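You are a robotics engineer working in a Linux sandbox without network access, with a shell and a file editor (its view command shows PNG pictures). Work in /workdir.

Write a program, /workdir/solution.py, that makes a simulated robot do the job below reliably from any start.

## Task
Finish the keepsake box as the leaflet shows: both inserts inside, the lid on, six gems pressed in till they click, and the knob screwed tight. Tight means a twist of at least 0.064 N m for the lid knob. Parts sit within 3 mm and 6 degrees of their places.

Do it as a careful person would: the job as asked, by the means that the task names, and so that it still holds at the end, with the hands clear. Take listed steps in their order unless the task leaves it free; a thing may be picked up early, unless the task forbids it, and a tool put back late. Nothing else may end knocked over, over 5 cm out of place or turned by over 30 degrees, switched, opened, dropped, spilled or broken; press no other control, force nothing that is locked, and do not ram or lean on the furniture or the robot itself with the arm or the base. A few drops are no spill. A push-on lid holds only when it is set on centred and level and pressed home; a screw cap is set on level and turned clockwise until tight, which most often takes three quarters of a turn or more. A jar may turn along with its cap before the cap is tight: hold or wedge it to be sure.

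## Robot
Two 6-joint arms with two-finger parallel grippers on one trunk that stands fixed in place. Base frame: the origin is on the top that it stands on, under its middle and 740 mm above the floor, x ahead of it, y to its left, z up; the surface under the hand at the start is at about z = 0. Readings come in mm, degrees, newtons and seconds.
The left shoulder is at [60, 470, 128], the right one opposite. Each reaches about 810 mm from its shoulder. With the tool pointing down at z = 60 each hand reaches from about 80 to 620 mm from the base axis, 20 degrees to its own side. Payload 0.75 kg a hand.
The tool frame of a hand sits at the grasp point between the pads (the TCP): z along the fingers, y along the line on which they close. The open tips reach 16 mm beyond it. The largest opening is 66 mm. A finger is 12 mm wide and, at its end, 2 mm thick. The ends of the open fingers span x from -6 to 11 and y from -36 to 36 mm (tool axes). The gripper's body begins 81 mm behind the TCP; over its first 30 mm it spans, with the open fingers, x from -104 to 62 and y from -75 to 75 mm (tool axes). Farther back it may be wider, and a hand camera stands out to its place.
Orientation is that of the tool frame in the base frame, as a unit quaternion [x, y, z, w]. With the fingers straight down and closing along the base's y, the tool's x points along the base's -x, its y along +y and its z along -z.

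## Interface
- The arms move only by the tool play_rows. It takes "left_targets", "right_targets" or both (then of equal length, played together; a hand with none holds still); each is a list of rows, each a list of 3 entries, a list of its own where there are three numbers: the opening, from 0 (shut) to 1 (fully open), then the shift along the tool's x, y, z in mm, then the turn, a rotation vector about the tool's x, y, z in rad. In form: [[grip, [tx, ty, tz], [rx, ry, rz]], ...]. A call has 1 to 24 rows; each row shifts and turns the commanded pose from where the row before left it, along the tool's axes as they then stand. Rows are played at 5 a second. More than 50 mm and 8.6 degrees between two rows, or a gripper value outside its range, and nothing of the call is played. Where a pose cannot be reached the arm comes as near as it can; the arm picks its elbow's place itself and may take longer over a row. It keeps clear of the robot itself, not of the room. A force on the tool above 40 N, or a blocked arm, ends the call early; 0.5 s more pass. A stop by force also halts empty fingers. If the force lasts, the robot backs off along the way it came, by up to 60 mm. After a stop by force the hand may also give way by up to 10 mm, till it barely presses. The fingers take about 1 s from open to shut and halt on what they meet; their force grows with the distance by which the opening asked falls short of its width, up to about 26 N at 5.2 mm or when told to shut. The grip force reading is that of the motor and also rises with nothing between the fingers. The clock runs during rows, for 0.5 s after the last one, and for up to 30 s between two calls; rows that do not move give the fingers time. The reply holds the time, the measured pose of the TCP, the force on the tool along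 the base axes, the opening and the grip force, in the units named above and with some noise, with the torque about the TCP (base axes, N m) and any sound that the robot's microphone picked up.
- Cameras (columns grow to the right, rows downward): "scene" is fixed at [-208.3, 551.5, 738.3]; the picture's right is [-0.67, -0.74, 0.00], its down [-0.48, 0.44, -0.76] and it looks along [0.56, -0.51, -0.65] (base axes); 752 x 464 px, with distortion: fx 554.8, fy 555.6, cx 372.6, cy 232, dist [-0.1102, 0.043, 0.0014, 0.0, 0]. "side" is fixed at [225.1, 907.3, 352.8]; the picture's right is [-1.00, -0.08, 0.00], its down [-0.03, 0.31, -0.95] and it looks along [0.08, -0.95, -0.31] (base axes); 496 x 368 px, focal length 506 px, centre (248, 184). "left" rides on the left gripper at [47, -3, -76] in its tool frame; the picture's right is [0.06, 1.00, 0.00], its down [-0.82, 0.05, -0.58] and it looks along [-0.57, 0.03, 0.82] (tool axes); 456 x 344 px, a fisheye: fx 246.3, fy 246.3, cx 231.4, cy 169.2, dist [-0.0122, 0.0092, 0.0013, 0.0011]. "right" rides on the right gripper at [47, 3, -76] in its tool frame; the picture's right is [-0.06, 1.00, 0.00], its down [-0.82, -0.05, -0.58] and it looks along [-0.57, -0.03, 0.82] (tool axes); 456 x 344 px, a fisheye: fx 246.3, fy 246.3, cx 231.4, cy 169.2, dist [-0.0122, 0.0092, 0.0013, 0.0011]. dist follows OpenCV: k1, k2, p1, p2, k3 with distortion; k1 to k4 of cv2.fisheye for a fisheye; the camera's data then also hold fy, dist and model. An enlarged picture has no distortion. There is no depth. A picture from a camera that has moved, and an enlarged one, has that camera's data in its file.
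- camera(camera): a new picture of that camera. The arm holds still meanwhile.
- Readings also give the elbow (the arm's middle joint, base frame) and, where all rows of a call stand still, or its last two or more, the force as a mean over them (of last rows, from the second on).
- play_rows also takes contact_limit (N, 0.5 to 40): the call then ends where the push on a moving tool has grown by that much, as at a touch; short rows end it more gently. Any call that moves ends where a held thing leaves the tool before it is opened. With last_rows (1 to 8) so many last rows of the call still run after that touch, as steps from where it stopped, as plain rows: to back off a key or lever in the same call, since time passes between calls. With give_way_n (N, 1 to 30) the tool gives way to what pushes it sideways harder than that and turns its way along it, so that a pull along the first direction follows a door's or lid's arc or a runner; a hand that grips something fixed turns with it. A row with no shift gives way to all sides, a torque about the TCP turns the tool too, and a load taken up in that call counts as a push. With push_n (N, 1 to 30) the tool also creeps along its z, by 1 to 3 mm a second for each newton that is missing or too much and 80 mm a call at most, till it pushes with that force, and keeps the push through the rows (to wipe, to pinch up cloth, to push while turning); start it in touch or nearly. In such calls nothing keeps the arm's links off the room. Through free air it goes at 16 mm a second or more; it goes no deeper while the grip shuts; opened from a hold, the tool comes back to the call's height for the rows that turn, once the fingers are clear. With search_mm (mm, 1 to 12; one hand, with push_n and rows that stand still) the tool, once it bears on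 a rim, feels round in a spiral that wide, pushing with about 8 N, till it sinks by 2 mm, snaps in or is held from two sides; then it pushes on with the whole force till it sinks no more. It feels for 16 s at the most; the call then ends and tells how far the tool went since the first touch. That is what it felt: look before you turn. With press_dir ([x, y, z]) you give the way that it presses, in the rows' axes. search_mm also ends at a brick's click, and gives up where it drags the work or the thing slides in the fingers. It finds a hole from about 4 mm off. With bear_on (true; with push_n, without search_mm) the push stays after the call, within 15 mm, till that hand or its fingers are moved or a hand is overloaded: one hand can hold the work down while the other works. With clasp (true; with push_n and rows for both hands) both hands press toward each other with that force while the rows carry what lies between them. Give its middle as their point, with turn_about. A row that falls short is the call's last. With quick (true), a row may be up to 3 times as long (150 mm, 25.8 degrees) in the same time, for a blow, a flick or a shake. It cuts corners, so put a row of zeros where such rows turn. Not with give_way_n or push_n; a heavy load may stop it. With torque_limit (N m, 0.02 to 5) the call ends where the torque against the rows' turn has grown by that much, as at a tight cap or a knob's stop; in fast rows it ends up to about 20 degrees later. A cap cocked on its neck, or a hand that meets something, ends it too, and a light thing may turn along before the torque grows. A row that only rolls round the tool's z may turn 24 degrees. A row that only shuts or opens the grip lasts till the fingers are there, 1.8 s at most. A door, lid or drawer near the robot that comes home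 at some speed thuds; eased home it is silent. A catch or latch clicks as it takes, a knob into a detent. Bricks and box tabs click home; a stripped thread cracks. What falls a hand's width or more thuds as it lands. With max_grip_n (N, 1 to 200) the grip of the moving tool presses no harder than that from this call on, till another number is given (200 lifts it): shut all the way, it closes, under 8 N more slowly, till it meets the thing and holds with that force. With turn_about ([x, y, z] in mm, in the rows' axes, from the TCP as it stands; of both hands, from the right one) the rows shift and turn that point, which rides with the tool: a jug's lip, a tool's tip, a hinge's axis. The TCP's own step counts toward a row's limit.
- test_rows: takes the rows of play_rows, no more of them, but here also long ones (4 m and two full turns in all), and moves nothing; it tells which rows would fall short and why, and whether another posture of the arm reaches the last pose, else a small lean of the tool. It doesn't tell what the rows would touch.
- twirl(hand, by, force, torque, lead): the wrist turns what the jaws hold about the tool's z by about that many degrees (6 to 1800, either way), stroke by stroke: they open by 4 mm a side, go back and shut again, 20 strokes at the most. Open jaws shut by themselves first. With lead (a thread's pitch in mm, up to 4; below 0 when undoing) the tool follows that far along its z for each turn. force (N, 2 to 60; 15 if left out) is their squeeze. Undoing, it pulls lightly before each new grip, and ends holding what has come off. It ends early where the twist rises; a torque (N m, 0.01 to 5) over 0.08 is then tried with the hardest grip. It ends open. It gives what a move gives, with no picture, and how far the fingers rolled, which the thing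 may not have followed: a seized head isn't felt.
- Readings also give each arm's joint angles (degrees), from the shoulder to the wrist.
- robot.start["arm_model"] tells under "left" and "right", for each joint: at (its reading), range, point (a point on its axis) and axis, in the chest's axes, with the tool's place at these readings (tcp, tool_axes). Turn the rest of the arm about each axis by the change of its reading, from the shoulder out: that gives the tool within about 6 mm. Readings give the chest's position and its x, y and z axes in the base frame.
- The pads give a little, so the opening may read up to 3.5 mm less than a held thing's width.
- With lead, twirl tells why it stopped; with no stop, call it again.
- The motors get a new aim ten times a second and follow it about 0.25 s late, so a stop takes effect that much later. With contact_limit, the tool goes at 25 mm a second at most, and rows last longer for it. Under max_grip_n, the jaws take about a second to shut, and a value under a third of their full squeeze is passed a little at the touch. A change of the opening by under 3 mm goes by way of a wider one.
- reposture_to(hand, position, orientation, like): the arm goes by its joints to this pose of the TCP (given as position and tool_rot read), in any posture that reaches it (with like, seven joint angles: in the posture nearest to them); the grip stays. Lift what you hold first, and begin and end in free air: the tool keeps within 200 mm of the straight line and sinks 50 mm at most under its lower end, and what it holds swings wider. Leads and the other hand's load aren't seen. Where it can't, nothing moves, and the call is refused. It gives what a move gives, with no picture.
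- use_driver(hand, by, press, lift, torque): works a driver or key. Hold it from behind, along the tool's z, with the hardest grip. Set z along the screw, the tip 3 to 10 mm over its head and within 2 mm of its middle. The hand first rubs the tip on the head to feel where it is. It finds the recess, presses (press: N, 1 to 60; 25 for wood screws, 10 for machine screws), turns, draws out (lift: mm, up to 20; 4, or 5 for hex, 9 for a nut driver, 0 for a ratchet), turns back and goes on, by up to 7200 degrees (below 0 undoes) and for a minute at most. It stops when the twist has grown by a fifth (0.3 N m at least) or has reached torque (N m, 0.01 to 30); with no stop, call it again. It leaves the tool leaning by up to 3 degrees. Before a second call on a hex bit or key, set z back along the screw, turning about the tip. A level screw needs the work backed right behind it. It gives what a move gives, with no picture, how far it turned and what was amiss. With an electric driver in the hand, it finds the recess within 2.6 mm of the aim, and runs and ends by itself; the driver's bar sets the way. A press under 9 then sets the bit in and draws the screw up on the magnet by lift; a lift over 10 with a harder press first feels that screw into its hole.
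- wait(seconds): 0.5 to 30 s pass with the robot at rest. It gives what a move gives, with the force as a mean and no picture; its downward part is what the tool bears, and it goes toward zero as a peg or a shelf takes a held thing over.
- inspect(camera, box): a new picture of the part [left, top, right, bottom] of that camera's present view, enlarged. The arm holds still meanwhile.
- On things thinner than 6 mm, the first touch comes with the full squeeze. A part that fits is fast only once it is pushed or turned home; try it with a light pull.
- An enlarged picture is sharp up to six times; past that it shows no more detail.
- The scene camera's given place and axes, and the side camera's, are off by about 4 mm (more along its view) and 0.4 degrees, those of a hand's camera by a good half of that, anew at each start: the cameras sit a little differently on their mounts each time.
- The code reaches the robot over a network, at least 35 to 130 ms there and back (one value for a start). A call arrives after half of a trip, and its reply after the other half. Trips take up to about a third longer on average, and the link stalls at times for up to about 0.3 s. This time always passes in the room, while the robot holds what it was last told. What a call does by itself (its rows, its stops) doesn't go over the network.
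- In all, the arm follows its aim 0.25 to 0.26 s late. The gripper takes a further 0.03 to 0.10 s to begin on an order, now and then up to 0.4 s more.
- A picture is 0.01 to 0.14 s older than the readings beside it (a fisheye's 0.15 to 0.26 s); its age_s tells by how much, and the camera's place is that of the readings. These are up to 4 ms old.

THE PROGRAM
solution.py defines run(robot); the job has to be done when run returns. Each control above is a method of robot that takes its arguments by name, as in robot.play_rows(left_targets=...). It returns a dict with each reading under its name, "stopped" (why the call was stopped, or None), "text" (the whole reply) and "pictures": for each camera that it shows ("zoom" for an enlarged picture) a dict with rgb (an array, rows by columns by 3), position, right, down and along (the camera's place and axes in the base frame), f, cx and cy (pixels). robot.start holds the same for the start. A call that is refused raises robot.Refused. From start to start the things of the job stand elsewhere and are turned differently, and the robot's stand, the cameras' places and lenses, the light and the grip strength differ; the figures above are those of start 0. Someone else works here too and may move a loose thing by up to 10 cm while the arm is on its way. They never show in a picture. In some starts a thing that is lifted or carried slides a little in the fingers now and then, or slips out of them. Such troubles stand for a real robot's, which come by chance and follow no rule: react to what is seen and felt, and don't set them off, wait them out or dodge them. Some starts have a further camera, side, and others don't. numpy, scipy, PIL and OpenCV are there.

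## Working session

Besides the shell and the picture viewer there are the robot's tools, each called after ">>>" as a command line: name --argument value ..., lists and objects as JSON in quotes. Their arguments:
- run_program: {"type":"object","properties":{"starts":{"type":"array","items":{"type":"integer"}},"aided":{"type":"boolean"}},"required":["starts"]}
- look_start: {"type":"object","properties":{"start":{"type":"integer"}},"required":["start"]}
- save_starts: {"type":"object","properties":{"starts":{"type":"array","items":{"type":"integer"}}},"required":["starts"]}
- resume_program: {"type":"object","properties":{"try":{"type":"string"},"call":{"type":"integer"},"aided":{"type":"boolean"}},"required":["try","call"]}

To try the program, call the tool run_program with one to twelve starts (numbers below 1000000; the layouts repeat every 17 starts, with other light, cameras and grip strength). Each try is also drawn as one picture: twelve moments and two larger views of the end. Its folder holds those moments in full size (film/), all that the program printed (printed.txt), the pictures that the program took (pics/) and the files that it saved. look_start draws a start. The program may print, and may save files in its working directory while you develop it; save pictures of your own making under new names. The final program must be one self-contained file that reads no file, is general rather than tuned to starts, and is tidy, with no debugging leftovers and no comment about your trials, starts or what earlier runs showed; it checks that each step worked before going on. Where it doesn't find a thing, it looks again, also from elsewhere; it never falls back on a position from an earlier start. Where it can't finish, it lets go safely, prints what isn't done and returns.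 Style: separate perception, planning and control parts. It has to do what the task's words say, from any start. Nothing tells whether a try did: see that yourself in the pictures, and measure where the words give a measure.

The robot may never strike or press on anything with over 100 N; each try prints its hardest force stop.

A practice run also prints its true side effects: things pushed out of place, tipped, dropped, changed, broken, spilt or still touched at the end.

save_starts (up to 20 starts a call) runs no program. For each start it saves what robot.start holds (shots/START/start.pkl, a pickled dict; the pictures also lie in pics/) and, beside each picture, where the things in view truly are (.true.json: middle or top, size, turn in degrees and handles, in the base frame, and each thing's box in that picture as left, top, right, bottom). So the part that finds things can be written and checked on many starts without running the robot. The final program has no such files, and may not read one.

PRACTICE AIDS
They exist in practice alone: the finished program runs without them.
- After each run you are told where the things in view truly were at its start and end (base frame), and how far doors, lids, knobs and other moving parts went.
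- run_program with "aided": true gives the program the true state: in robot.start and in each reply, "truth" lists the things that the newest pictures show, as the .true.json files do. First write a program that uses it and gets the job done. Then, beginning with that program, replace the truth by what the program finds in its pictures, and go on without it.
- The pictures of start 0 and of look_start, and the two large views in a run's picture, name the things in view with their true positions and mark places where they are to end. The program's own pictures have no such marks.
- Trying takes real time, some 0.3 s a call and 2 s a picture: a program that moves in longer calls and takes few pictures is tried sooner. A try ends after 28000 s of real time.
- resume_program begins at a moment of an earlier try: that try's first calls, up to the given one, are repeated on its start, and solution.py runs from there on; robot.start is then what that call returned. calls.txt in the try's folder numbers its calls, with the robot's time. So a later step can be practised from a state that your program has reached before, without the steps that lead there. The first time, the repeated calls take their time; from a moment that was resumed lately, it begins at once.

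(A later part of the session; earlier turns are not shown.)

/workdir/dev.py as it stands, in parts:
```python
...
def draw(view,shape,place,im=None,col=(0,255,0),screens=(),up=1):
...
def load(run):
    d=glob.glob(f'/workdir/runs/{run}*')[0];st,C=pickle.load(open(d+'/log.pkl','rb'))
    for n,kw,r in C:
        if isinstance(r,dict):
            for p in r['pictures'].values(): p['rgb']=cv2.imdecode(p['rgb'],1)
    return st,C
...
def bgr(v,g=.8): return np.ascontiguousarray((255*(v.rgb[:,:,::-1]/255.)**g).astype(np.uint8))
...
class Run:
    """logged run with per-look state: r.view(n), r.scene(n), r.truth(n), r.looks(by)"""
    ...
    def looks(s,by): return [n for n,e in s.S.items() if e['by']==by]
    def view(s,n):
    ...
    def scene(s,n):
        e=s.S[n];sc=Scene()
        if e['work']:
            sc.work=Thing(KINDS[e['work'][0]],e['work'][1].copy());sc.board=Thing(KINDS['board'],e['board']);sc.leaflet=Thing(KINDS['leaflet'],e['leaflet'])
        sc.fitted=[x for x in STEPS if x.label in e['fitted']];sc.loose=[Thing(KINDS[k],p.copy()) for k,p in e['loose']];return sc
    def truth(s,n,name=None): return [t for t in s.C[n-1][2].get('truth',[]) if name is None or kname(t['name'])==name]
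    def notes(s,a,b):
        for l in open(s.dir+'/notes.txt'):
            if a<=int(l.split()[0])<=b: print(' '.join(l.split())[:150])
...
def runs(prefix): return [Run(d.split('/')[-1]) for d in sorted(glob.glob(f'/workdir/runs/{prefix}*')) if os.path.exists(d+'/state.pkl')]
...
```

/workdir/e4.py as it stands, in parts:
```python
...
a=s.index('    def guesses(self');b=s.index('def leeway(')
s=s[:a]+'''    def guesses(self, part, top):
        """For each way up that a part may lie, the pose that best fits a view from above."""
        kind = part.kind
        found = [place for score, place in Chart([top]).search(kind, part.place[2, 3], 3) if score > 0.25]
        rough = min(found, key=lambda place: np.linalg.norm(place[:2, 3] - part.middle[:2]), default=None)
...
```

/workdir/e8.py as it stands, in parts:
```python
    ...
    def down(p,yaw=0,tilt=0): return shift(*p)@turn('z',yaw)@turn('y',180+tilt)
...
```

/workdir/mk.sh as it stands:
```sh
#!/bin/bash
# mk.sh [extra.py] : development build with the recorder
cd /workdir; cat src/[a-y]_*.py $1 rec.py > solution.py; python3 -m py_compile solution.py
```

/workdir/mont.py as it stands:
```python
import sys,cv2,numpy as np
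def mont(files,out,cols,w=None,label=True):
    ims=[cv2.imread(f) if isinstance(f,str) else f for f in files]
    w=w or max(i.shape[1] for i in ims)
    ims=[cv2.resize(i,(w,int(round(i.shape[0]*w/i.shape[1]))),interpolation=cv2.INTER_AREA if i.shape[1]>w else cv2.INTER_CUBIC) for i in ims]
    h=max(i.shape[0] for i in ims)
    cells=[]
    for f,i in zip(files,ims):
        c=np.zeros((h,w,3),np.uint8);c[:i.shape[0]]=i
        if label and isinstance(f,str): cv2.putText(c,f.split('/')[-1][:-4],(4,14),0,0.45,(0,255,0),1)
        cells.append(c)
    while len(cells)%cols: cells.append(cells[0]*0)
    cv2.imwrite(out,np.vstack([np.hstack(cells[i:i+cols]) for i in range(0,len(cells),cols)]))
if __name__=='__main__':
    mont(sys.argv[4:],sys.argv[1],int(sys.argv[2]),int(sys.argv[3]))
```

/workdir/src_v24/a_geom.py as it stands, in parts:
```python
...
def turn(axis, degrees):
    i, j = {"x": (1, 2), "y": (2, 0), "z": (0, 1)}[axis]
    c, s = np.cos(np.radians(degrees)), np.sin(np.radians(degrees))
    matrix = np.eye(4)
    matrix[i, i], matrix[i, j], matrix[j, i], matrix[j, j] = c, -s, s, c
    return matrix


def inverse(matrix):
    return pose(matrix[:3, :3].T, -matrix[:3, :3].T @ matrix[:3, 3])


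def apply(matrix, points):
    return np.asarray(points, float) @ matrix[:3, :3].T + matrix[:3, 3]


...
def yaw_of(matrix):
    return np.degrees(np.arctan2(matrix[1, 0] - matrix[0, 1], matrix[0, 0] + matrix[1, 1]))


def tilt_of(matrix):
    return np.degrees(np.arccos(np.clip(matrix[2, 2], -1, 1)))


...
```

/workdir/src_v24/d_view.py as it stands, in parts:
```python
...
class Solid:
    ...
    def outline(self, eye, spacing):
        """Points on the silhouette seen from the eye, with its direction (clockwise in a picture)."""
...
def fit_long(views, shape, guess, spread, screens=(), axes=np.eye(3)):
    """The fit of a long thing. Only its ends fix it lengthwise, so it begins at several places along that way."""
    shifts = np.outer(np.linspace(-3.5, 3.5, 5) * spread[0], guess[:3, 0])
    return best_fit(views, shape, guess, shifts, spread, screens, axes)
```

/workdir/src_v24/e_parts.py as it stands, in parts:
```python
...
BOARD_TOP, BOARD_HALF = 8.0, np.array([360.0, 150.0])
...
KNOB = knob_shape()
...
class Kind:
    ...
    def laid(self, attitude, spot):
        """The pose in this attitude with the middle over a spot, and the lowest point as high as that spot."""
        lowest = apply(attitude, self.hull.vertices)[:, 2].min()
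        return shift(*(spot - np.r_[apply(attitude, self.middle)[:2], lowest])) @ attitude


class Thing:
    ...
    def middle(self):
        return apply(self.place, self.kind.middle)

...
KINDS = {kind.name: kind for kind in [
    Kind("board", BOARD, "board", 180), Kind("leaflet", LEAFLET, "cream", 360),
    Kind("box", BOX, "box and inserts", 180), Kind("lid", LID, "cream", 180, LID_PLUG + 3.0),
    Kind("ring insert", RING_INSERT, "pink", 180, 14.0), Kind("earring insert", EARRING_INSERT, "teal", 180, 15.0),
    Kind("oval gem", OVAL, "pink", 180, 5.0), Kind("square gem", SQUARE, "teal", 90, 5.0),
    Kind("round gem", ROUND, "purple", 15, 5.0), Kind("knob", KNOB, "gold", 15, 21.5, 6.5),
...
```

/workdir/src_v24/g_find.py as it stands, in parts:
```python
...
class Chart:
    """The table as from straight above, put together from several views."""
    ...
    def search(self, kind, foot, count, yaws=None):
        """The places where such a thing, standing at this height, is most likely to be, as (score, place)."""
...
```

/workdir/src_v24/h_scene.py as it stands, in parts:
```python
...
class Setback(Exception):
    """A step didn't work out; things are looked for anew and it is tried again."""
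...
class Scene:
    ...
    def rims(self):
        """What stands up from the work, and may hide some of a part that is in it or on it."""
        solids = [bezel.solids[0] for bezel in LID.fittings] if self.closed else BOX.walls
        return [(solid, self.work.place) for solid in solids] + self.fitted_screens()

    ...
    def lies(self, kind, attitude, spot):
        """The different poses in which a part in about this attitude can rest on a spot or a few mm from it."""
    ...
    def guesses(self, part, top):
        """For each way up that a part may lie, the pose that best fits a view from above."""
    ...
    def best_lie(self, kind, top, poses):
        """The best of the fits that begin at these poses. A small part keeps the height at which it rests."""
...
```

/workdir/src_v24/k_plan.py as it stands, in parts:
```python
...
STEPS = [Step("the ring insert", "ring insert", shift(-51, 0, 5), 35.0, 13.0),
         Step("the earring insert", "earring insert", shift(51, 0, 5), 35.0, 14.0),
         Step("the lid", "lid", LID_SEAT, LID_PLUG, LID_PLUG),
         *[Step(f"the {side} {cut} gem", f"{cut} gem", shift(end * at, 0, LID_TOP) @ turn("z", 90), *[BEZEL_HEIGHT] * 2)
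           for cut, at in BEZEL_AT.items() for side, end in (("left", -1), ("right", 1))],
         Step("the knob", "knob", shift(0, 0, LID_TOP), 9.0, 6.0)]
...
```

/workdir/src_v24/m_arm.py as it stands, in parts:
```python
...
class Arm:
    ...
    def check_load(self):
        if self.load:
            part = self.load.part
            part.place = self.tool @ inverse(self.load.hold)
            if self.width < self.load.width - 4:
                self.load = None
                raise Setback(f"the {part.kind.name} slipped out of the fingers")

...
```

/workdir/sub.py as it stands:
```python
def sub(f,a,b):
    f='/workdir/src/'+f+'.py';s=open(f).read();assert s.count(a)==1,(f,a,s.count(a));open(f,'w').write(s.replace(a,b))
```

View /workdir/runs/024_start136/film.png

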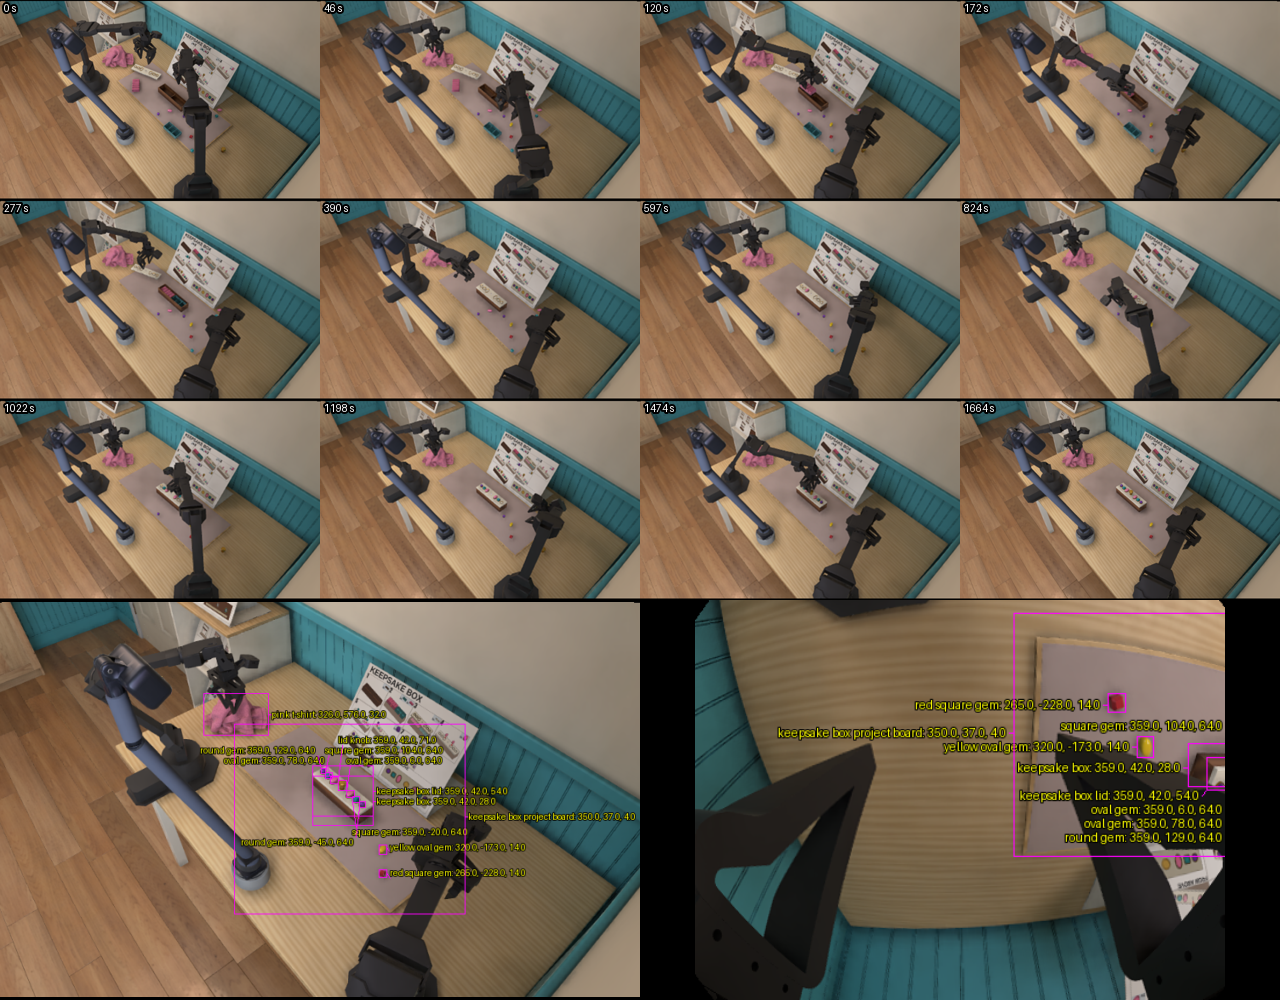

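```bash
cd /workdir && export OMP_NUM_THREADS=1; grep -H "SETBACK\|REPLY.*\(leant\|reach\|stopped in\)" runs/024*/notes.txt | sed 's/runs.024_start//; s/.notes.txt//' | cut -c1-260; python3 - <<'E'
from dev import *
r=Run('024_start143')
L=[l for l in open(r.dir+'/notes.txt')];i=[k for k,l in enumerate(L) if 'knob slipped' in l][0]
for l in L[i:]:
    if any(w in l for w in('found knob','examine','SETB','lies','PLAN','fit knob','side')): 
        n=int(l.split()[0]);print(' '.join(l.split())[:130],[ (t['centre'],t['tilt']) for t in r.truth(n,'knob')] if 'exam' in l or 'SETB' in l else '')
E
```

```text
136:56 REPLY left None stopped in row 10 (left hand): it sank and bears again, or is held from two sides; the commanded pose is now the measured one []
139:33 SETBACK the ring insert the ring insert isn't where it was
139:173 REPLY left None None ["left hand out of reach, approached as far as the arm can: row 1 (row 1: the arm can't take that pose from this posture; short by 0.0 mm and 3.0 degrees)"]
141:187 SETBACK the left oval gem the oval gem isn't where it was
141:422 REPLY right None stopped in row 4 (right hand): the held thing left the tool; the commanded pose is now the measured one []
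141:422 SETBACK the left round gem the round gem slipped out of the fingers
141:520 SETBACK the right round gem no loose round gem is in sight
143:366 SETBACK the right round gem the round gem isn't where it was
143:464 REPLY left None stopped in row 14 (left hand): the held thing left the tool; the commanded pose is now the measured one []
143:464 SETBACK the knob the knob slipped out of the fingers
143:493 SETBACK the knob what was taken for the knob is something else, or lies upside down
143:553 SETBACK the knob the knob isn't where it was
143:620 SETBACK the knob the knob isn't where it was
145:123 SETBACK the lid the lid isn't where it was
145:210 SETBACK the left oval gem the oval gem slipped out of the fingers
145:212 REPLY right thud stopped in row 21 (right hand): the held thing left the tool; the commanded pose is now the measured one []
145:212 SETBACK the left oval gem the hand was stopped on its way
147:290 SETBACK the right oval gem the oval gem isn't in its seat
464 SETBACK the knob the knob slipped out of the fingers [([273.0, 41.0, 19.0], 76)]
486 found knob 0.59 [274. 44. 4.] 
493 examine knob left [0.29 0.27 0.31] [ 0.26 179.85 76.91] [([273.0, 41.0, 19.0], 76)]
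493 SETBACK the knob what was taken for the knob is something else, or lies upside down [([273.0, 41.0, 19.0], 76)]
516 found knob 0.51 [274. 44. 4.] 
523 examine knob left [0.39 0.4 0.21] [ 0.08 179.93 79.94] [([273.0, 41.0, 19.0], 76)]
526 side left [0.77 0.68 0.61] 
532 side right [1.04 0.94 0.96] 
536 side right [1.46 1.22 1.3 ] 
536 lies [266.91 40.23 22.5 ] 0.08 3.28 
536 PLAN the knob left 0 0 True 0.19 [324.39 84.54 57.01] 0.62 
542 fit knob 0.37 0.32 143 [-0.07 0.63 -0. 0.21 0.01 0.31] 
545 fit knob 0.28 0.20 283 [-0.68 -0.48 -0. 0.19 0. 0.31] 
553 fit knob 0.17 0.09 114 [ 2.18 -0.32 -0.05 -0.14 1.62 0.12] 
553 SETBACK the knob the knob isn't where it was [([273.0, 47.0, 52.0], 77)]
585 found knob 0.46 [276. 50. 4.] 
593 examine knob left [0.4 0.37 0.35] [ 0.04 179.66 81.7 ] [([276.0, 45.0, 19.0], 76)]
596 side left [0.71 0.66 0.69] 
603 side right [1.02 0.86 0.93] 
607 side right [1.39 1.15 1.19] 
607 lies [270.42 43.4 22.5 ] 0.04 1.83 
607 PLAN the knob left 0 0 True 0.24 [325.1 84.28 57.09] 0.75 
612 fit knob 0.26 0.18 141 [ 1.34 -0.16 -0. 0.09 -0.17 0.23] 
614 fit knob 0.23 0.13 285 [ 0.3 0.14 0. -0.18 -0.15 -0.17] 
620 fit knob 0.19 0.05 115 [ 1.45 -0.4 -0.02 0.06 4.11 0.13] 
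620 SETBACK the knob the knob isn't where it was [([274.0, 49.0, 51.0], 76)]
650 found knob 0.60 [278. 46. 4.] 
657 examine knob left [0.38 0.21 0.52] [ 0.09 179.87 73.32] [([276.0, 44.0, 20.0], 90)]
660 side left [0.67 0.52 1.04] 
660 lies [280.02 42.3 18.57] 73.32 -85.73 
660 PLAN the knob left 270 -51 False 7.70 [241.39 57.57 9.2 ] 9.00 
664 fit knob 0.54 0.47 179 [-1.27 -1.57 -0. 0.21 -4. 0.75] 
666 fit knob 0.62 0.51 356 [-0.15 -0.09 -0. 2.33 -2.17 0.06] 
672 fit knob 0.57 0.39 152 [ 1.41 -0.4 0.75 0.02 0.56 0.4 ] 
684 examine knob left [0.61 0.4 0.24] [ 0.06 179.65 83.05] [([233.0, 63.0, 22.0], 0)]
687 side left [1.04 0.65 0.49] 
687 lies [236.67 61.04 22.5 ] 0.06 1.45 
687 PLAN the knob left 285 0 True 0.04 [325.84 84.67 56.67] 0.61 
691 fit knob 0.52 0.41 141 [-0.29 -1.61 0. -0.49 -0.17 -0.75] 
694 fit knob 0.53 0.45 281 [-0.57 0.92 -0. -0.02 0.02 0.06] 
700 fit knob 0.61 0.37 126 [ 0.4 -1.63 -0.03 3.11 0.68 -0.03] 
702 fit knob 0.69 0.49 72 [-0.18 0.07 -0.01 0.04 -0.09 -0.02] 
705 fit knob 0.74 0.51 70 [-0.08 -0.14 0.01 -0.24 -0.64 -0.02] 
```

```bash
cd /workdir && export OMP_NUM_THREADS=1; cat > t86.py <<'E'
from dev import *
r=Run('024_start143');ims=[]
for n in (493,523,593,657):
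    sc=r.scene(n);v=r.view(n);part=[p for p in sc.loose if p.kind.name=='knob'][0]
    fits=sc.guesses(part,v);im=bgr(v)
    print(n,[round(f.support,2) for f in fits],[apply(f.place,part.kind.middle).round() for f in fits])
    im=draw(v,KNOB,fits[2].place,im);ims.append(im)
ims+=[bgr(r.view(n)) for n in (526,532,536,542)]
mont(ims,'v/a.png',4,340)
E
rm -f v/a.png; python3 t86.py
```

```text
493 [np.float64(0.29), np.float64(0.27), np.float64(0.31)] [array([269.,  40.,  22.]), array([272.,  40.,  22.]), array([266.,  37.,  19.])]
523 [np.float64(0.39), np.float64(0.4), np.float64(0.21)] [array([267.,  40.,  22.]), array([272.,  39.,  22.]), array([266.,  40.,  19.])]
593 [np.float64(0.4), np.float64(0.37), np.float64(0.35)] [array([270.,  43.,  22.]), array([275.,  43.,  23.]), array([269.,  43.,  19.])]
657 [np.float64(0.38), np.float64(0.21), np.float64(0.52)] [array([269.,  43.,  22.]), array([272.,  43.,  22.]), array([280.,  42.,  19.])]
```

View /workdir/v/a.png

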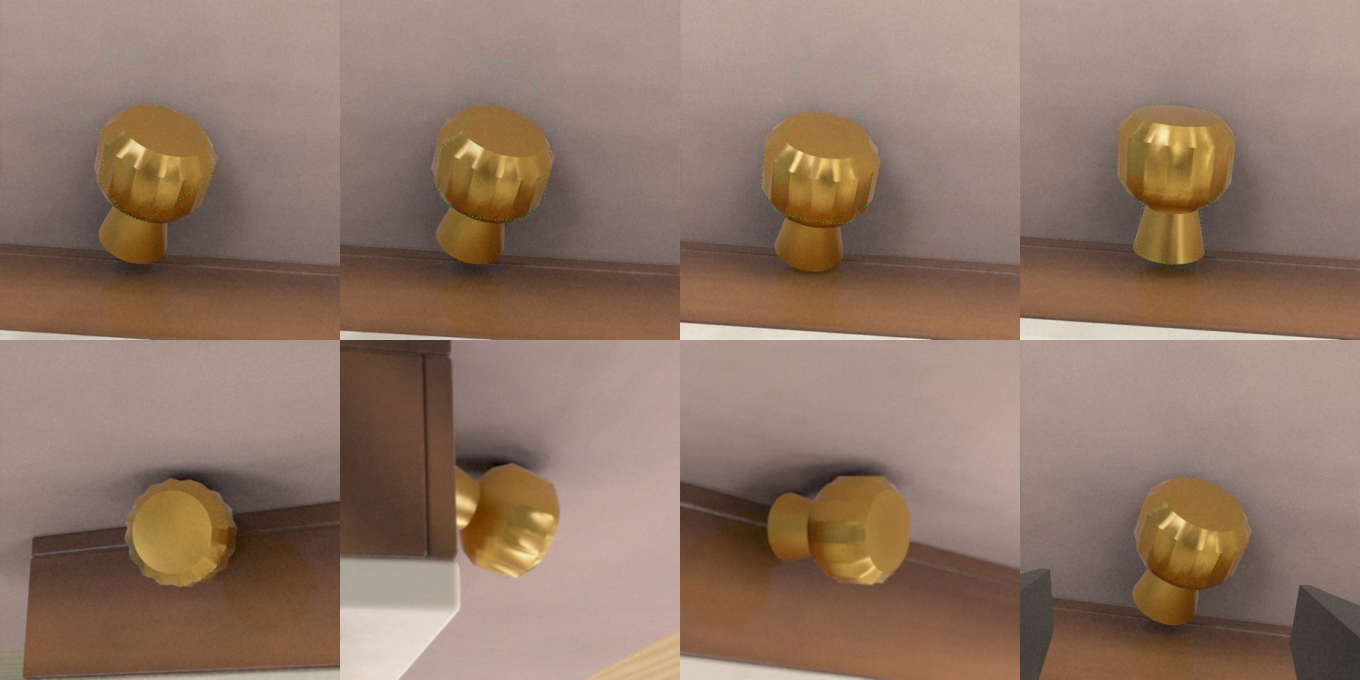

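```bash
cd /workdir && export OMP_NUM_THREADS=1; cat > t87.py <<'E'
from dev import *
import h5 if False else None
E
cat > t87.py <<'E'
from dev import *
out=[]
for pre in ('019','020','021','022','023','024'):
  for r in runs(pre):
    ns=sorted(r.S)
    for l in open(r.dir+'/notes.txt'):
        if ' examine knob' in l:
            n=int(l.split()[0]);T=r.truth(n,'knob')
            if not T or T[0]['tilt']<20: continue
            sc=r.scene(n);v=r.view(n);P=[p for p in sc.loose if p.kind.name=='knob']
            if not P or np.linalg.norm(P[0].middle[:2]-T[0]['centre'][:2])>35: continue
            out.append((r.name,n,T[0]))
pickle.dump(out,open('knobs.pkl','wb'));print(len(out))
E
python3 t87.py; cat > t88.py <<'E'
from dev import *
for name,n,t in pickle.load(open('knobs.pkl','rb')):
    r=Run(name);sc=r.scene(n);top=r.view(n);part=[p for p in sc.loose if p.kind.name=='knob'][0];kind=part.kind
    found=[place for score,place in Chart([top]).search(kind,part.place[2,3],3) if score>.25]
    if not found: continue
    rough=min(found,key=lambda place: np.linalg.norm(place[:2,3]-part.middle[:2]));o=[]
    for back,stepy in ((0,45),(4,45),(7,45),(4,30)):
        A=[turn('z',y)@turn('x',90) for y in range(0,360,stepy)]
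        o.append(sc.best_lie(kind,top,[p for a in A for p in sc.lies(kind,a,rough[:3,3]-back*a[:3,2])]).support)
    print(name[:3],name[9:],n,t['tilt'],np.round(o,2))
E
python3 t88.py
```

```text
12
019 68 605 74 [0.62 0.32 0.28 0.62]
019 68 668 76 [0.62 0.62 0.63 0.62]
019 68 714 76 [0.61 0.62 0.62 0.62]
019 68 758 76 [0.62 0.62 0.62 0.62]
021 112 525 90 [0.55 0.54 0.55 0.54]
021 117 487 180 [0.32 0.33 0.34 0.35]
021 117 518 74 [0.55 0.56 0.14 0.56]
022 131 800 90 [0.52 0.52 0.52 0.52]
024 143 493 76 [0.31 0.62 0.59 0.62]
024 143 523 76 [0.21 0.63 0.59 0.63]
024 143 593 76 [0.35 0.69 0.68 0.69]
024 143 657 90 [0.52 0.65 0.66 0.65]
```

```bash
cd /workdir && export OMP_NUM_THREADS=1; python3 - <<'E'
from sub import sub
sub('h_scene','''        ways = [(0, yaws), (180, yaws), (90, [yaws[0], yaws[0] + 180] if kind.period == 180 else range(0, 360, 45))]
        return [self.best_lie(kind, top, [place for yaw in yaws for place in
                                          self.lies(kind, turn("z", yaw) @ turn("x", roll), rough[:3, 3])])
                for roll, yaws in ways]
''','''        ways = [(0, yaws), (180, yaws), (90, [yaws[0], yaws[0] + 180] if kind.period == 180 else range(0, 360, 30))]
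        attitudes = [[turn("z", yaw) @ turn("x", roll) for yaw in yaws] for roll, yaws in ways]
        bulge = 0.6 * (kind.pinch - kind.middle[2])
        return [self.best_lie(kind, top, [place for attitude in group for place in
                                          self.lies(kind, attitude, rough[:3, 3] - bulge * attitude[:3, 2])])
                for group in attitudes]
''')
E
python3 - <<'E'
from dev import *
r=Run('024_start145');r.notes(190,214)
for n in range(204,214):
    nm,kw,c=r.C[n-1];print(n,nm,np.round(c.get('right_position',[])),c.get('right_grip_width'),c.get('right_grip_force'),[(t['centre'],t['tilt']) for t in c.get('truth',[]) if t['name']=='oval gem'],kw.get('right_targets',[[0]])[0][0])
r=Run('024_start147');r.notes(268,292)
E
```

```text
190 examine oval gem right [0.63 0.63 0.41] [ 0.17 179.8 89. ]
194 side right [1.54 1.2 0.74]
194 lies [ 264.47 -147.36 14.42] 0.17 147.55
194 PLAN the left oval gem right 270 3 False 3.22 [271.2 -25.07 8. ] 0.00
198 fit oval gem 0.65 0.55 134 [-0.16 0.02 -0. 0.16 -0.14 -0.22]
199 poised 1 0.36 [ 0.07 -0.06 0.04]
200 fit oval gem 0.62 0.53 265 [ 0.09 -0. -0. 0.1 -0.16 0. ]
200 poised 0 0.36 [-0.03 0.1 0.04]
202 lowered [-1. -0.79 -0.03 -0.11 0.27 0.08]
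203 gripped 25.60 27.00
205 fit oval gem 0.64 0.40 101 [ 0.43 1.3 -0.1 -2.94 1.72 0.79]
205 hold [-2.63 -0.13 -0.08 0.36 3.16 -0.7 ] 25.60
208 poised 1 1.14 [-0.48 -0.26 -0.22]
210 SETBACK the left oval gem the oval gem slipped out of the fingers
212 REPLY right thud stopped in row 21 (right hand): the held thing left the tool; the commanded pose is now the measured one []
212 SETBACK the left oval gem the hand was stopped on its way
204 play_rows [ 266. -147.   62.] 25.6 29.2 [([268.0, -379.0, 12.0], 31), ([266.0, -152.0, 50.0], 1)] 0.0
205 inspect [] None None [([268.0, -379.0, 12.0], 31), ([266.0, -152.0, 50.0], 1)] 0
206 play_rows [278. -21.  66.] 25.6 29.1 [([268.0, -379.0, 12.0], 31), ([279.0, -24.0, 53.0], 4)] 0.0
207 play_rows [278. -21.  65.] 25.6 29.0 [([268.0, -379.0, 12.0], 31), ([279.0, -25.0, 52.0], 4)] 0.0
208 play_rows [274. -20.  46.] 25.6 28.8 [([268.0, -379.0, 12.0], 31), ([274.0, -24.0, 33.0], 5)] 0.0
209 play_rows [273. -21.  36.] 25.6 29.2 [([268.0, -379.0, 12.0], 31), ([273.0, -24.0, 23.0], 4)] 0.0
210 play_rows [272. -23.  24.] 6.4 29.4 [([268.0, -379.0, 12.0], 31), ([289.0, -26.0, 14.0], 0)] 0.0
211 play_rows [271. -27.  90.] 6.0 29.1 [([268.0, -379.0, 12.0], 31), ([288.0, -29.0, 80.0], 2)] 0.0
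212 play_rows [ 238. -368.  209.] 0.0 17.1 [([268.0, -379.0, 12.0], 31), ([360.0, -296.0, 14.0], 0)] 0.0
213 play_rows [ 239. -366.  212.] 0.0 17.6 [([268.0, -379.0, 12.0], 31), ([360.0, -296.0, 14.0], 0)] 0.0
268 gripped 14.30 16.00
270 fit oval gem 0.80 0.74 86 [-0.51 -0.09 0.01 -0.13 -1.09 -2.22]
270 hold [ 1.11 0.02 -0.83 -0.47 -0.97 2.17] 14.30
272 fit oval gem 0.51 0.39 54 [ 1.23 -0.27 -0. 0.09 -0.15 -0.53]
272 hold [-0.1 -0.31 -0.83 -0.55 -1.12 2.69] 14.30
272 fit lid 0.89 0.87 463 [ 0.17 -0.51 -0.65 -0.28 0.05 0.01]
274 poised 2 1.26 [ 0.03 0.02 -0.2 ]
275 fit oval gem 0.58 0.47 51 [ 0.33 0.02 -0. 0.19 -0.36 -0.69]
275 hold [-0.43 -0.31 -0.83 -0.72 -1.5 3.38] 14.30
275 fit lid 0.87 0.85 382 [ 0.08 0.24 -0.11 -0.06 -0.3 -0.1 ]
278 poised 3 0.44 [ 0.15 -0.06 0.02]
280 entry [-0.15 -0.46 -0.85 0.2 -0.06 -0.01]
284 down [ 0.72 -0.04 0.64 -0.26 0.05 0. ]
290 tie [0.84 0.88] [-1.65 0.46 -0.12] [-0.76 -0.64 -0.88]
290 seated oval gem [0.16 0.23 0.14 0.16 0.12 0.3 0.3 0.27] 5.42961e-09
290 SEATED? the right oval gem False [373.0, -97.0, 67.0] 0 -56.00
290 SETBACK the right oval gem the oval gem isn't in its seat
```

```bash
cd /workdir && export OMP_NUM_THREADS=1; python3 - <<'E'
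from dev import *
r=Run('024_start147')
for n in range(278,289):
    nm,kw,c=r.C[n-1];s='right' if 'right_targets' in kw else 'left';print(n,nm,np.round(c.get(s+'_position',[])),c.get(s+'_grip_width'),c.get(s+'_wrist_force'),[(t['centre'],t['tilt'],t['yaw']) for t in c.get('truth',[]) if t['name'] in('oval gem','keepsake box lid') and -100<t['centre'][1]<-30])
r=Run('024_start139');r.notes(165,178)
for n in range(169,177):
    nm,kw,c=r.C[n-1];s='right' if 'right_targets' in kw else 'left';print(n,nm,np.round(c.get(s+'_position',[])),c.get(s+'_joint angles'),c.get(s+'_wrist_force'),{k:v for k,v in kw.items() if 'targets' not in k})
r=Run('024_start136');r.notes(132,146)
E
```

```text
278 play_rows [375. -93.  95.] 14.3 [3.4, 4.8, -0.9] [([368.0, -56.0, 54.0], 0, 91.0), ([367.0, -90.0, 84.0], 1, -88.0)]
279 play_rows [374. -94.  88.] 14.3 [-1.7, -0.8, 1.9] [([368.0, -56.0, 54.0], 0, 91.0), ([367.0, -91.0, 77.0], 1, -88.0)]
280 play_rows [374. -95.  78.] 14.3 [-4.3, -5.7, 1.1] [([368.0, -56.0, 54.0], 0, 91.0), ([366.0, -92.0, 66.0], 2, -88.0)]
281 play_rows [375. -94.  76.] 14.3 [-1.9, -1.1, 3.7] [([367.0, -56.0, 54.0], 0, 91.0), ([367.0, -92.0, 64.0], 2, -88.0)]
282 play_rows [375. -94.  75.] 14.3 [-3.8, -5.8, 5.8] [([367.0, -56.0, 53.0], 0, 91.0), ([367.0, -92.0, 64.0], 2, -88.0)]
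283 play_rows [375. -94.  75.] 14.3 [-1.8, -1.5, 9.7] [([367.0, -56.0, 53.0], 0, 91.0), ([367.0, -92.0, 64.0], 2, -88.0)]
284 play_rows [375. -94.  75.] 14.3 [-5.6, -7.5, 10.6] [([367.0, -55.0, 53.0], 0, 91.0), ([367.0, -92.0, 64.0], 2, -88.0)]
285 play_rows [376. -96.  76.] 22.1 [-3.9, -6.9, 11.4] [([367.0, -55.0, 53.0], 0, 91.0), ([368.0, -91.0, 65.0], 0, -89.0)]
286 play_rows [373. -99. 108.] 22.4 [0.8, -0.9, -5.5] [([367.0, -56.0, 54.0], 0, 91.0), ([373.0, -97.0, 67.0], 0, -56.0)]
287 play_rows [403. -99. 121.] 66.0 [-10.5, -10.4, -2.4] [([367.0, -56.0, 54.0], 0, 91.0), ([373.0, -97.0, 67.0], 0, -56.0)]
288 inspect [] None None [([367.0, -56.0, 54.0], 0, 91.0), ([373.0, -97.0, 67.0], 0, -56.0)]
165 poised 2 0.58 [ 0.03 0.1 -0.16]
167 entry [ 0.2 -0.24 0.7 -0.1 -0.1 -0.13]
168 down [-0.09 -0.47 4. -0.02 -0.02 -0.21]
169 sunk [ 4.25 -2.85 -0.86 -0.81 -1.01 -0.51]
170 pressed 10 [370.23 30.25 63.62]
171 pressed 20 [370.04 30.45 63.42]
173 REPLY left None None ["left hand out of reach, approached as far as the arm can: row 1 (row 1: the arm can't take that pose from this posture; sho
169 play_rows [372.  31.  64.] [55.3, 40.1, 0.0, 60.6, -2.1, 77.9, -33.0] [10.1, -12.2, 11.5] {'push_n': 10, 'search_mm': 5, 'press_dir': [-0.00773533680186763, -0.004604454281687073, 0.9999594809617685]}
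170 play_rows [372.  32.  63.] [55.4, 39.8, 0.0, 61.2, -2.2, 77.5, -33.1] [7.3, -5.0, 18.9] {}
171 play_rows [372.  32.  63.] [55.4, 39.8, 0.0, 61.4, -2.2, 77.3, -33.1] [8.9, -8.3, 28.1] {}
172 play_rows [372.  32.  63.] [55.4, 39.7, 0.0, 61.4, -2.3, 77.3, -33.1] [2.8, 1.0, 7.0] {}
173 play_rows [371.  32.  63.] [55.4, 39.7, 0.0, 61.3, -2.2, 77.4, -33.1] [-2.1, 5.0, -1.1] {}
174 play_rows [358.  37.  76.] [56.3, 37.6, 0.0, 62.8, -2.2, 79.4, -32.1] [0.9, -0.1, -5.0] {}
175 play_rows [330.  43. 126.] [58.4, 31.4, 0.0, 63.7, -1.5, 85.1, -134.5] [9.1, -14.0, 1.3] {}
176 play_rows [329.  43. 126.] [58.4, 31.4, 0.0, 63.8, -1.5, 85.1, -134.5] [7.6, -13.5, 0.7] {}
133 poised 3 0.69 [ 0.15 0. -0. ]
135 entry [-0.18 -1. 0.37 -0.05 -0.15 -0.01]
136 down [ 0.24 -0.96 3.85 -0.04 0.01 -0.01]
137 sunk [-4.27 2.11 -1.63 -2.74 -2.15 1.21]
138 pressed 10 [366.78 31.77 66.45]
139 pressed 20 [367.2 32.56 65.25]
```

```bash
cd /workdir && export OMP_NUM_THREADS=1; python3 - <<'E'
from sub import sub
sub('m_arm','''            self.check_load()
''','''            self.check_load(gone="left the tool" in str(reply["stopped"]))
''')
sub('m_arm','''    def check_load(self):
        if self.load:
            part = self.load.part
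            part.place = self.tool @ inverse(self.load.hold)
            if self.width < self.load.width - 4:
                self.load = None
                raise Setback(f"the {part.kind.name} slipped out of the fingers")
''','''    def check_load(self, gone):
        """Keeps the load's pose up to date. One that has slipped but is still pinched stays a load, to be put down."""
        load = self.load
        if load:
            load.part.place = self.tool @ inverse(load.hold)
            if self.width < load.width - 4:
                load.width, self.load = self.width, None if gone or self.width < 3 else load
                raise Setback(f"the {load.part.kind.name} slipped {'in' if self.load else 'out of'} the fingers")
''')
sub('k_plan','''(7 - gap + higher) * 0.6 + abs(along) / 10''','''(7 - gap + higher) * 0.6 + abs(along) / 10 + grasp.width / 5''')
E
grep -h "left the tool" runs/02*/notes.txt | wc -l; python3 - <<'E'
from dev import *
for d in sorted(glob.glob('runs/02[0-4]*')):
    L=[l for l in open(d+'/notes.txt') if 'left the tool' in l]
    if L:
        st,C=pickle.load(open(d+'/log.pkl','rb'))
        for l in L:
            n=int(l.split()[0]);s=l.split()[2];print(d[5:],n,C[n-1][2][s+'_grip_width'],end='; ')
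E
cat > t89.py <<'E'
from dev import *
out=[]
for pre in ('019','020','021','022','023','024'):
  for r in runs(pre):
    seen=[]
    for n in r.looks('examine'):
        if r.S[n]['load']: continue
        sc=r.scene(n);todo=[x for x in STEPS if x not in sc.fitted]
        if not todo or todo[0].kind.small: continue
        k=todo[0].kind;T=r.truth(n,k.name);P=[p for p in sc.loose if p.kind is k]
        if not T or not P or np.linalg.norm(P[0].middle[:2]-T[0]['centre'][:2])>35: continue
        key=(k.name,tuple(T[0]['centre']))
        if seen.count(key)>=2: continue
        seen.append(key);out.append((r.name,n,k.name,T[0]))
pickle.dump(out,open('larges.pkl','wb'));print(len(out),[(o[0][:3]+o[0][9:],o[1],o[2][:4],o[3]['tilt']) for o in out if o[3]['tilt']>12])
E
python3 t89.py
```

```text
9
020_start101 302 0.0; 020_start99 443 0.0; 021_start117 455 0.0; 021_start118 285 0.0; 021_start118 332 0.0; 023_start121 156 0.0; 024_start141 422 0.0; 024_start143 464 0.0; 024_start145 212 0.0; 209 [('02090', 70, 'earr', 13), ('02097', 70, 'earr', 13), ('022119', 109, 'earr', 16), ('022119', 138, 'earr', 16), ('022119', 283, 'earr', 23), ('022120', 114, 'earr', 25), ('022120', 143, 'earr', 25), ('022124', 65, 'earr', 13), ('022124', 109, 'earr', 90), ('022124', 138, 'earr', 90), ('022129', 108, 'earr', 180), ('022131', 111, 'earr', 13), ('022131', 179, 'earr', 15), ('023119', 110, 'earr', 90), ('023119', 121, 'earr', 164), ('023119', 132, 'earr', 180), ('023119', 142, 'earr', 180), ('023121', 186, 'earr', 35), ('023122', 75, 'ring', 51), ('023122', 106, 'ring', 51), ('023124', 74, 'ring', 50), ('023124', 105, 'ring', 50), ('023124', 236, 'ring', 49), ('023131', 70, 'earr', 13), ('024141', 72, 'earr', 13)]
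```

```bash
cd /workdir && export OMP_NUM_THREADS=1; python3 - <<'E'
from sub import sub
sub('m_arm','''self.check_load(gone="left the tool" in str(reply["stopped"]))''','self.check_load()')
sub('m_arm','def check_load(self, gone):','def check_load(self):')
sub('m_arm','None if gone or self.width < 3 else load','load if self.width > 3 else None')
E
cat > t90.py <<'E'
from dev import *
R=None;res=[]
for i,(name,n,kn,t) in enumerate(pickle.load(open('larges.pkl','rb'))):
    if kn=='lid' or i%2!=int(sys.argv[1]) or (t['tilt']<3 and i%6>1): continue
    if not R or R.name!=name: R=Run(name)
    sc=R.scene(n);top=R.view(n);kind=KINDS[kn];part=[p for p in sc.loose if p.kind is kind][0]
    found=[place for score,place in Chart([top]).search(kind,part.place[2,3],3) if score>.25]
    if not found: continue
    rough=min(found,key=lambda place: np.linalg.norm(place[:2,3]-part.middle[:2]))
    rough = fit_long([top], kind.shape, rough, [7, 4, 5, 2, 2, 4], sc.rims()).place
    level, spot = turn("z", yaw_of(rough)), np.r_[rough[:2, 3], BOARD_TOP]
    rest=sc.best_lie(kind,top,sc.lies(kind,level,rough[:3,3]))
    H={(rise,roll):sc.best_lie(kind,top,[kind.laid(level@turn("y",np.degrees(rise/kind.size[0]))@turn("x",roll),spot)]) for rise,roll in [(a,b) for b in (0,-13,13,-26,26) for a in (0,-16,16) if a or b]+[(0,b) for b in (-45,45,-90,90,180)]}
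    res.append((name,n,kn,t,(rest.support,rest.count,tilt_of(rest.place)),{k:(f.support,f.count,tilt_of(f.place)) for k,f in H.items()}))
pickle.dump(res,open(f'l{sys.argv[1]}.pkl','wb'))
E
time (python3 t90.py 0 & python3 t90.py 1; wait); cat > t91.py <<'E'
import pickle
res=sorted(pickle.load(open('l0.pkl','rb'))+pickle.load(open('l1.pkl','rb')),key=lambda r:r[3]['tilt'])
for name,n,kn,t,rest,H in res:
    old=max([v for k,v in H.items() if k!=(0,180)]);old=old if old[0]>rest[0]+.12 else rest
    ev=lambda v:(v[0]-.35)*v[1]
    k=max(H,key=lambda k:ev(H[k]));new=H[k] if ev(H[k])>ev(rest)+.12*rest[1] else rest
    if t['tilt']>13 or abs(old[2]-t['tilt'])>4 or abs(new[2]-t['tilt'])>4:
        print(name[:3],name[9:],n,kn[:4],t['tilt'],'old %.2f %d %.0f'%old,'new %.2f %d %.0f'%new,k,*(['| ±90,180: ']+['%.2f/%d'%H[(0,a)][:2] for a in(-90,90,180)] if t['tilt']>40 else []))
E
python3 t91.py
```

```text
023 120 73 ring 0 old 0.59 61 14 new 0.59 61 14 (16, 13)
022 131 179 earr 15 old 0.68 208 20 new 0.68 208 20 (-16, -13)
022 119 109 earr 16 old 0.85 274 15 new 0.85 274 15 (0, 13)
022 119 138 earr 16 old 0.85 275 15 new 0.85 275 15 (0, 13)
022 119 283 earr 23 old 0.80 277 24 new 0.80 277 24 (0, 26)
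022 120 143 earr 25 old 0.77 272 25 new 0.77 272 25 (0, 26)
022 120 114 earr 25 old 0.79 273 25 new 0.79 273 25 (0, 26)
023 121 186 earr 35 old 0.91 264 34 new 0.91 264 34 (-16, -13)
023 124 236 ring 49 old 0.58 123 47 new 0.42 188 15 (0, 45) | ±90,180:  0.36/173 0.38/173 0.57/123
023 124 74 ring 50 old 0.59 126 15 new 0.45 166 27 (16, -13) | ±90,180:  0.50/170 0.51/170 0.53/130
023 124 105 ring 50 old 0.57 125 17 new 0.43 170 26 (16, 13) | ±90,180:  0.49/170 0.50/170 0.53/130
023 122 106 ring 51 old 0.60 125 46 new 0.60 125 46 (0, 45) | ±90,180:  0.43/105 0.37/102 0.29/101
023 122 75 ring 51 old 0.41 98 91 new 0.41 98 91 (0, -90) | ±90,180:  0.41/98 0.36/97 0.21/107
022 124 109 earr 90 old 0.92 134 89 new 0.84 265 91 (0, -90) | ±90,180:  0.84/265 0.92/134 0.43/146
023 119 110 earr 90 old 0.92 127 89 new 0.88 258 90 (0, -90) | ±90,180:  0.88/258 0.92/127 0.44/149
022 124 138 earr 90 old 0.94 124 89 new 0.87 248 90 (0, -90) | ±90,180:  0.87/248 0.94/124 0.43/147
023 119 121 earr 164 old 0.71 131 88 new 0.58 266 14 (0, 13) | ±90,180:  0.37/261 0.71/131 0.76/142
023 119 132 earr 180 old 0.69 130 97 new 0.93 138 180 (0, 180) | ±90,180:  0.41/259 0.69/130 0.93/138
022 129 108 earr 180 old 0.52 278 0 new 0.97 148 180 (0, 180) | ±90,180:  0.22/266 0.43/136 0.97/148
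023 119 142 earr 180 old 0.74 127 94 new 0.93 143 180 (0, 180) | ±90,180:  0.43/256 0.74/127 0.93/143
real	0m50.836s
user	1m35.218s
sys	0m0.882s
```

```bash
cd /workdir && export OMP_NUM_THREADS=1; python3 - <<'E'
from sub import sub
sub('h_scene','''        tilts += [turn("x", roll) for roll in (-45, 45, -90, 90)]
        resting = self.best_lie(kind, top, self.lies(kind, level, rough[:3, 3]))
        propped = self.best_lie(kind, top, [kind.laid(level @ tilt, spot) for tilt in tilts])
        return propped if propped.support > resting.support + 0.12 else resting
''','''        tilts += [turn("x", roll) for roll in (-45, 45, -90, 90, 180)]
        resting = self.best_lie(kind, top, self.lies(kind, level, rough[:3, 3]))
        propped = max((self.best_lie(kind, top, [kind.laid(level @ tilt, spot)]) for tilt in tilts),
                      key=lambda fit: fit.evidence)
        fit = propped if propped.evidence > resting.evidence + 0.12 * resting.count else resting
        if tilt_of(fit.place) > 135:
            raise Setback(f"the {kind.name} lies upside down")
        return fit
''')
sub('d_view','''    weakest is that share for the level direction in which it is least, so a long thing's ends count too.
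''','''    weakest is that share for the level direction in which it is least, so a long thing's ends count too.
    evidence counts the points on edges beyond chance, to compare poses that show more or less of the outline.
''')
sub('d_view','''        self.support = agreement.sum() / max(self.count, 1)
''','''        self.support, self.evidence = agreement.sum() / max(self.count, 1), (agreement - 0.35).sum()
''')
sub('p_job','''is something else, or lies upside down")''','''is something else")''')
E
./mk.sh; cat > t92.py <<'E'
from dev import *
R=None
for i,(name,n,kn,t) in enumerate(pickle.load(open('larges.pkl','rb'))):
    if i%2!=int(sys.argv[1]): continue
    if not R or R.name!=name: R=Run(name)
    sc=R.scene(n);part=[p for p in sc.loose if p.kind.name==kn][0]
    try: f=sc.guesses(part,R.view(n))[0];a=tilt_of(f.place)
    except Setback as e: print(name,n,kn,t['tilt'],e);continue
    if abs(a-t['tilt'])>4 or f.support<part.kind.least_clear+.08: print(name,n,kn,t['tilt'],'%.0f %.2f'%(a,f.support))
E
time (python3 t92.py 0 & python3 t92.py 1; wait)
```

```text
022_start131 179 earring insert 15 20 0.68
023_start119 132 earring insert 180 the earring insert lies upside down
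023_start122 106 ring insert 51 46 0.60
023_start124 74 ring insert 50 27 0.45
023_start124 236 ring insert 49 15 0.42
023_start126 324 lid 8 4 0.55
022_start129 108 earring insert 180 the earring insert lies upside down
023_start119 121 earring insert 164 14 0.58
023_start119 142 earring insert 180 the earring insert lies upside down
023_start120 73 ring insert 0 14 0.59
023_start122 75 ring insert 51 91 0.41
023_start124 105 ring insert 50 26 0.43
023_start126 295 lid 8 1 0.47
real	3m27.034s
user	6m40.692s
sys	0m1.481s
```

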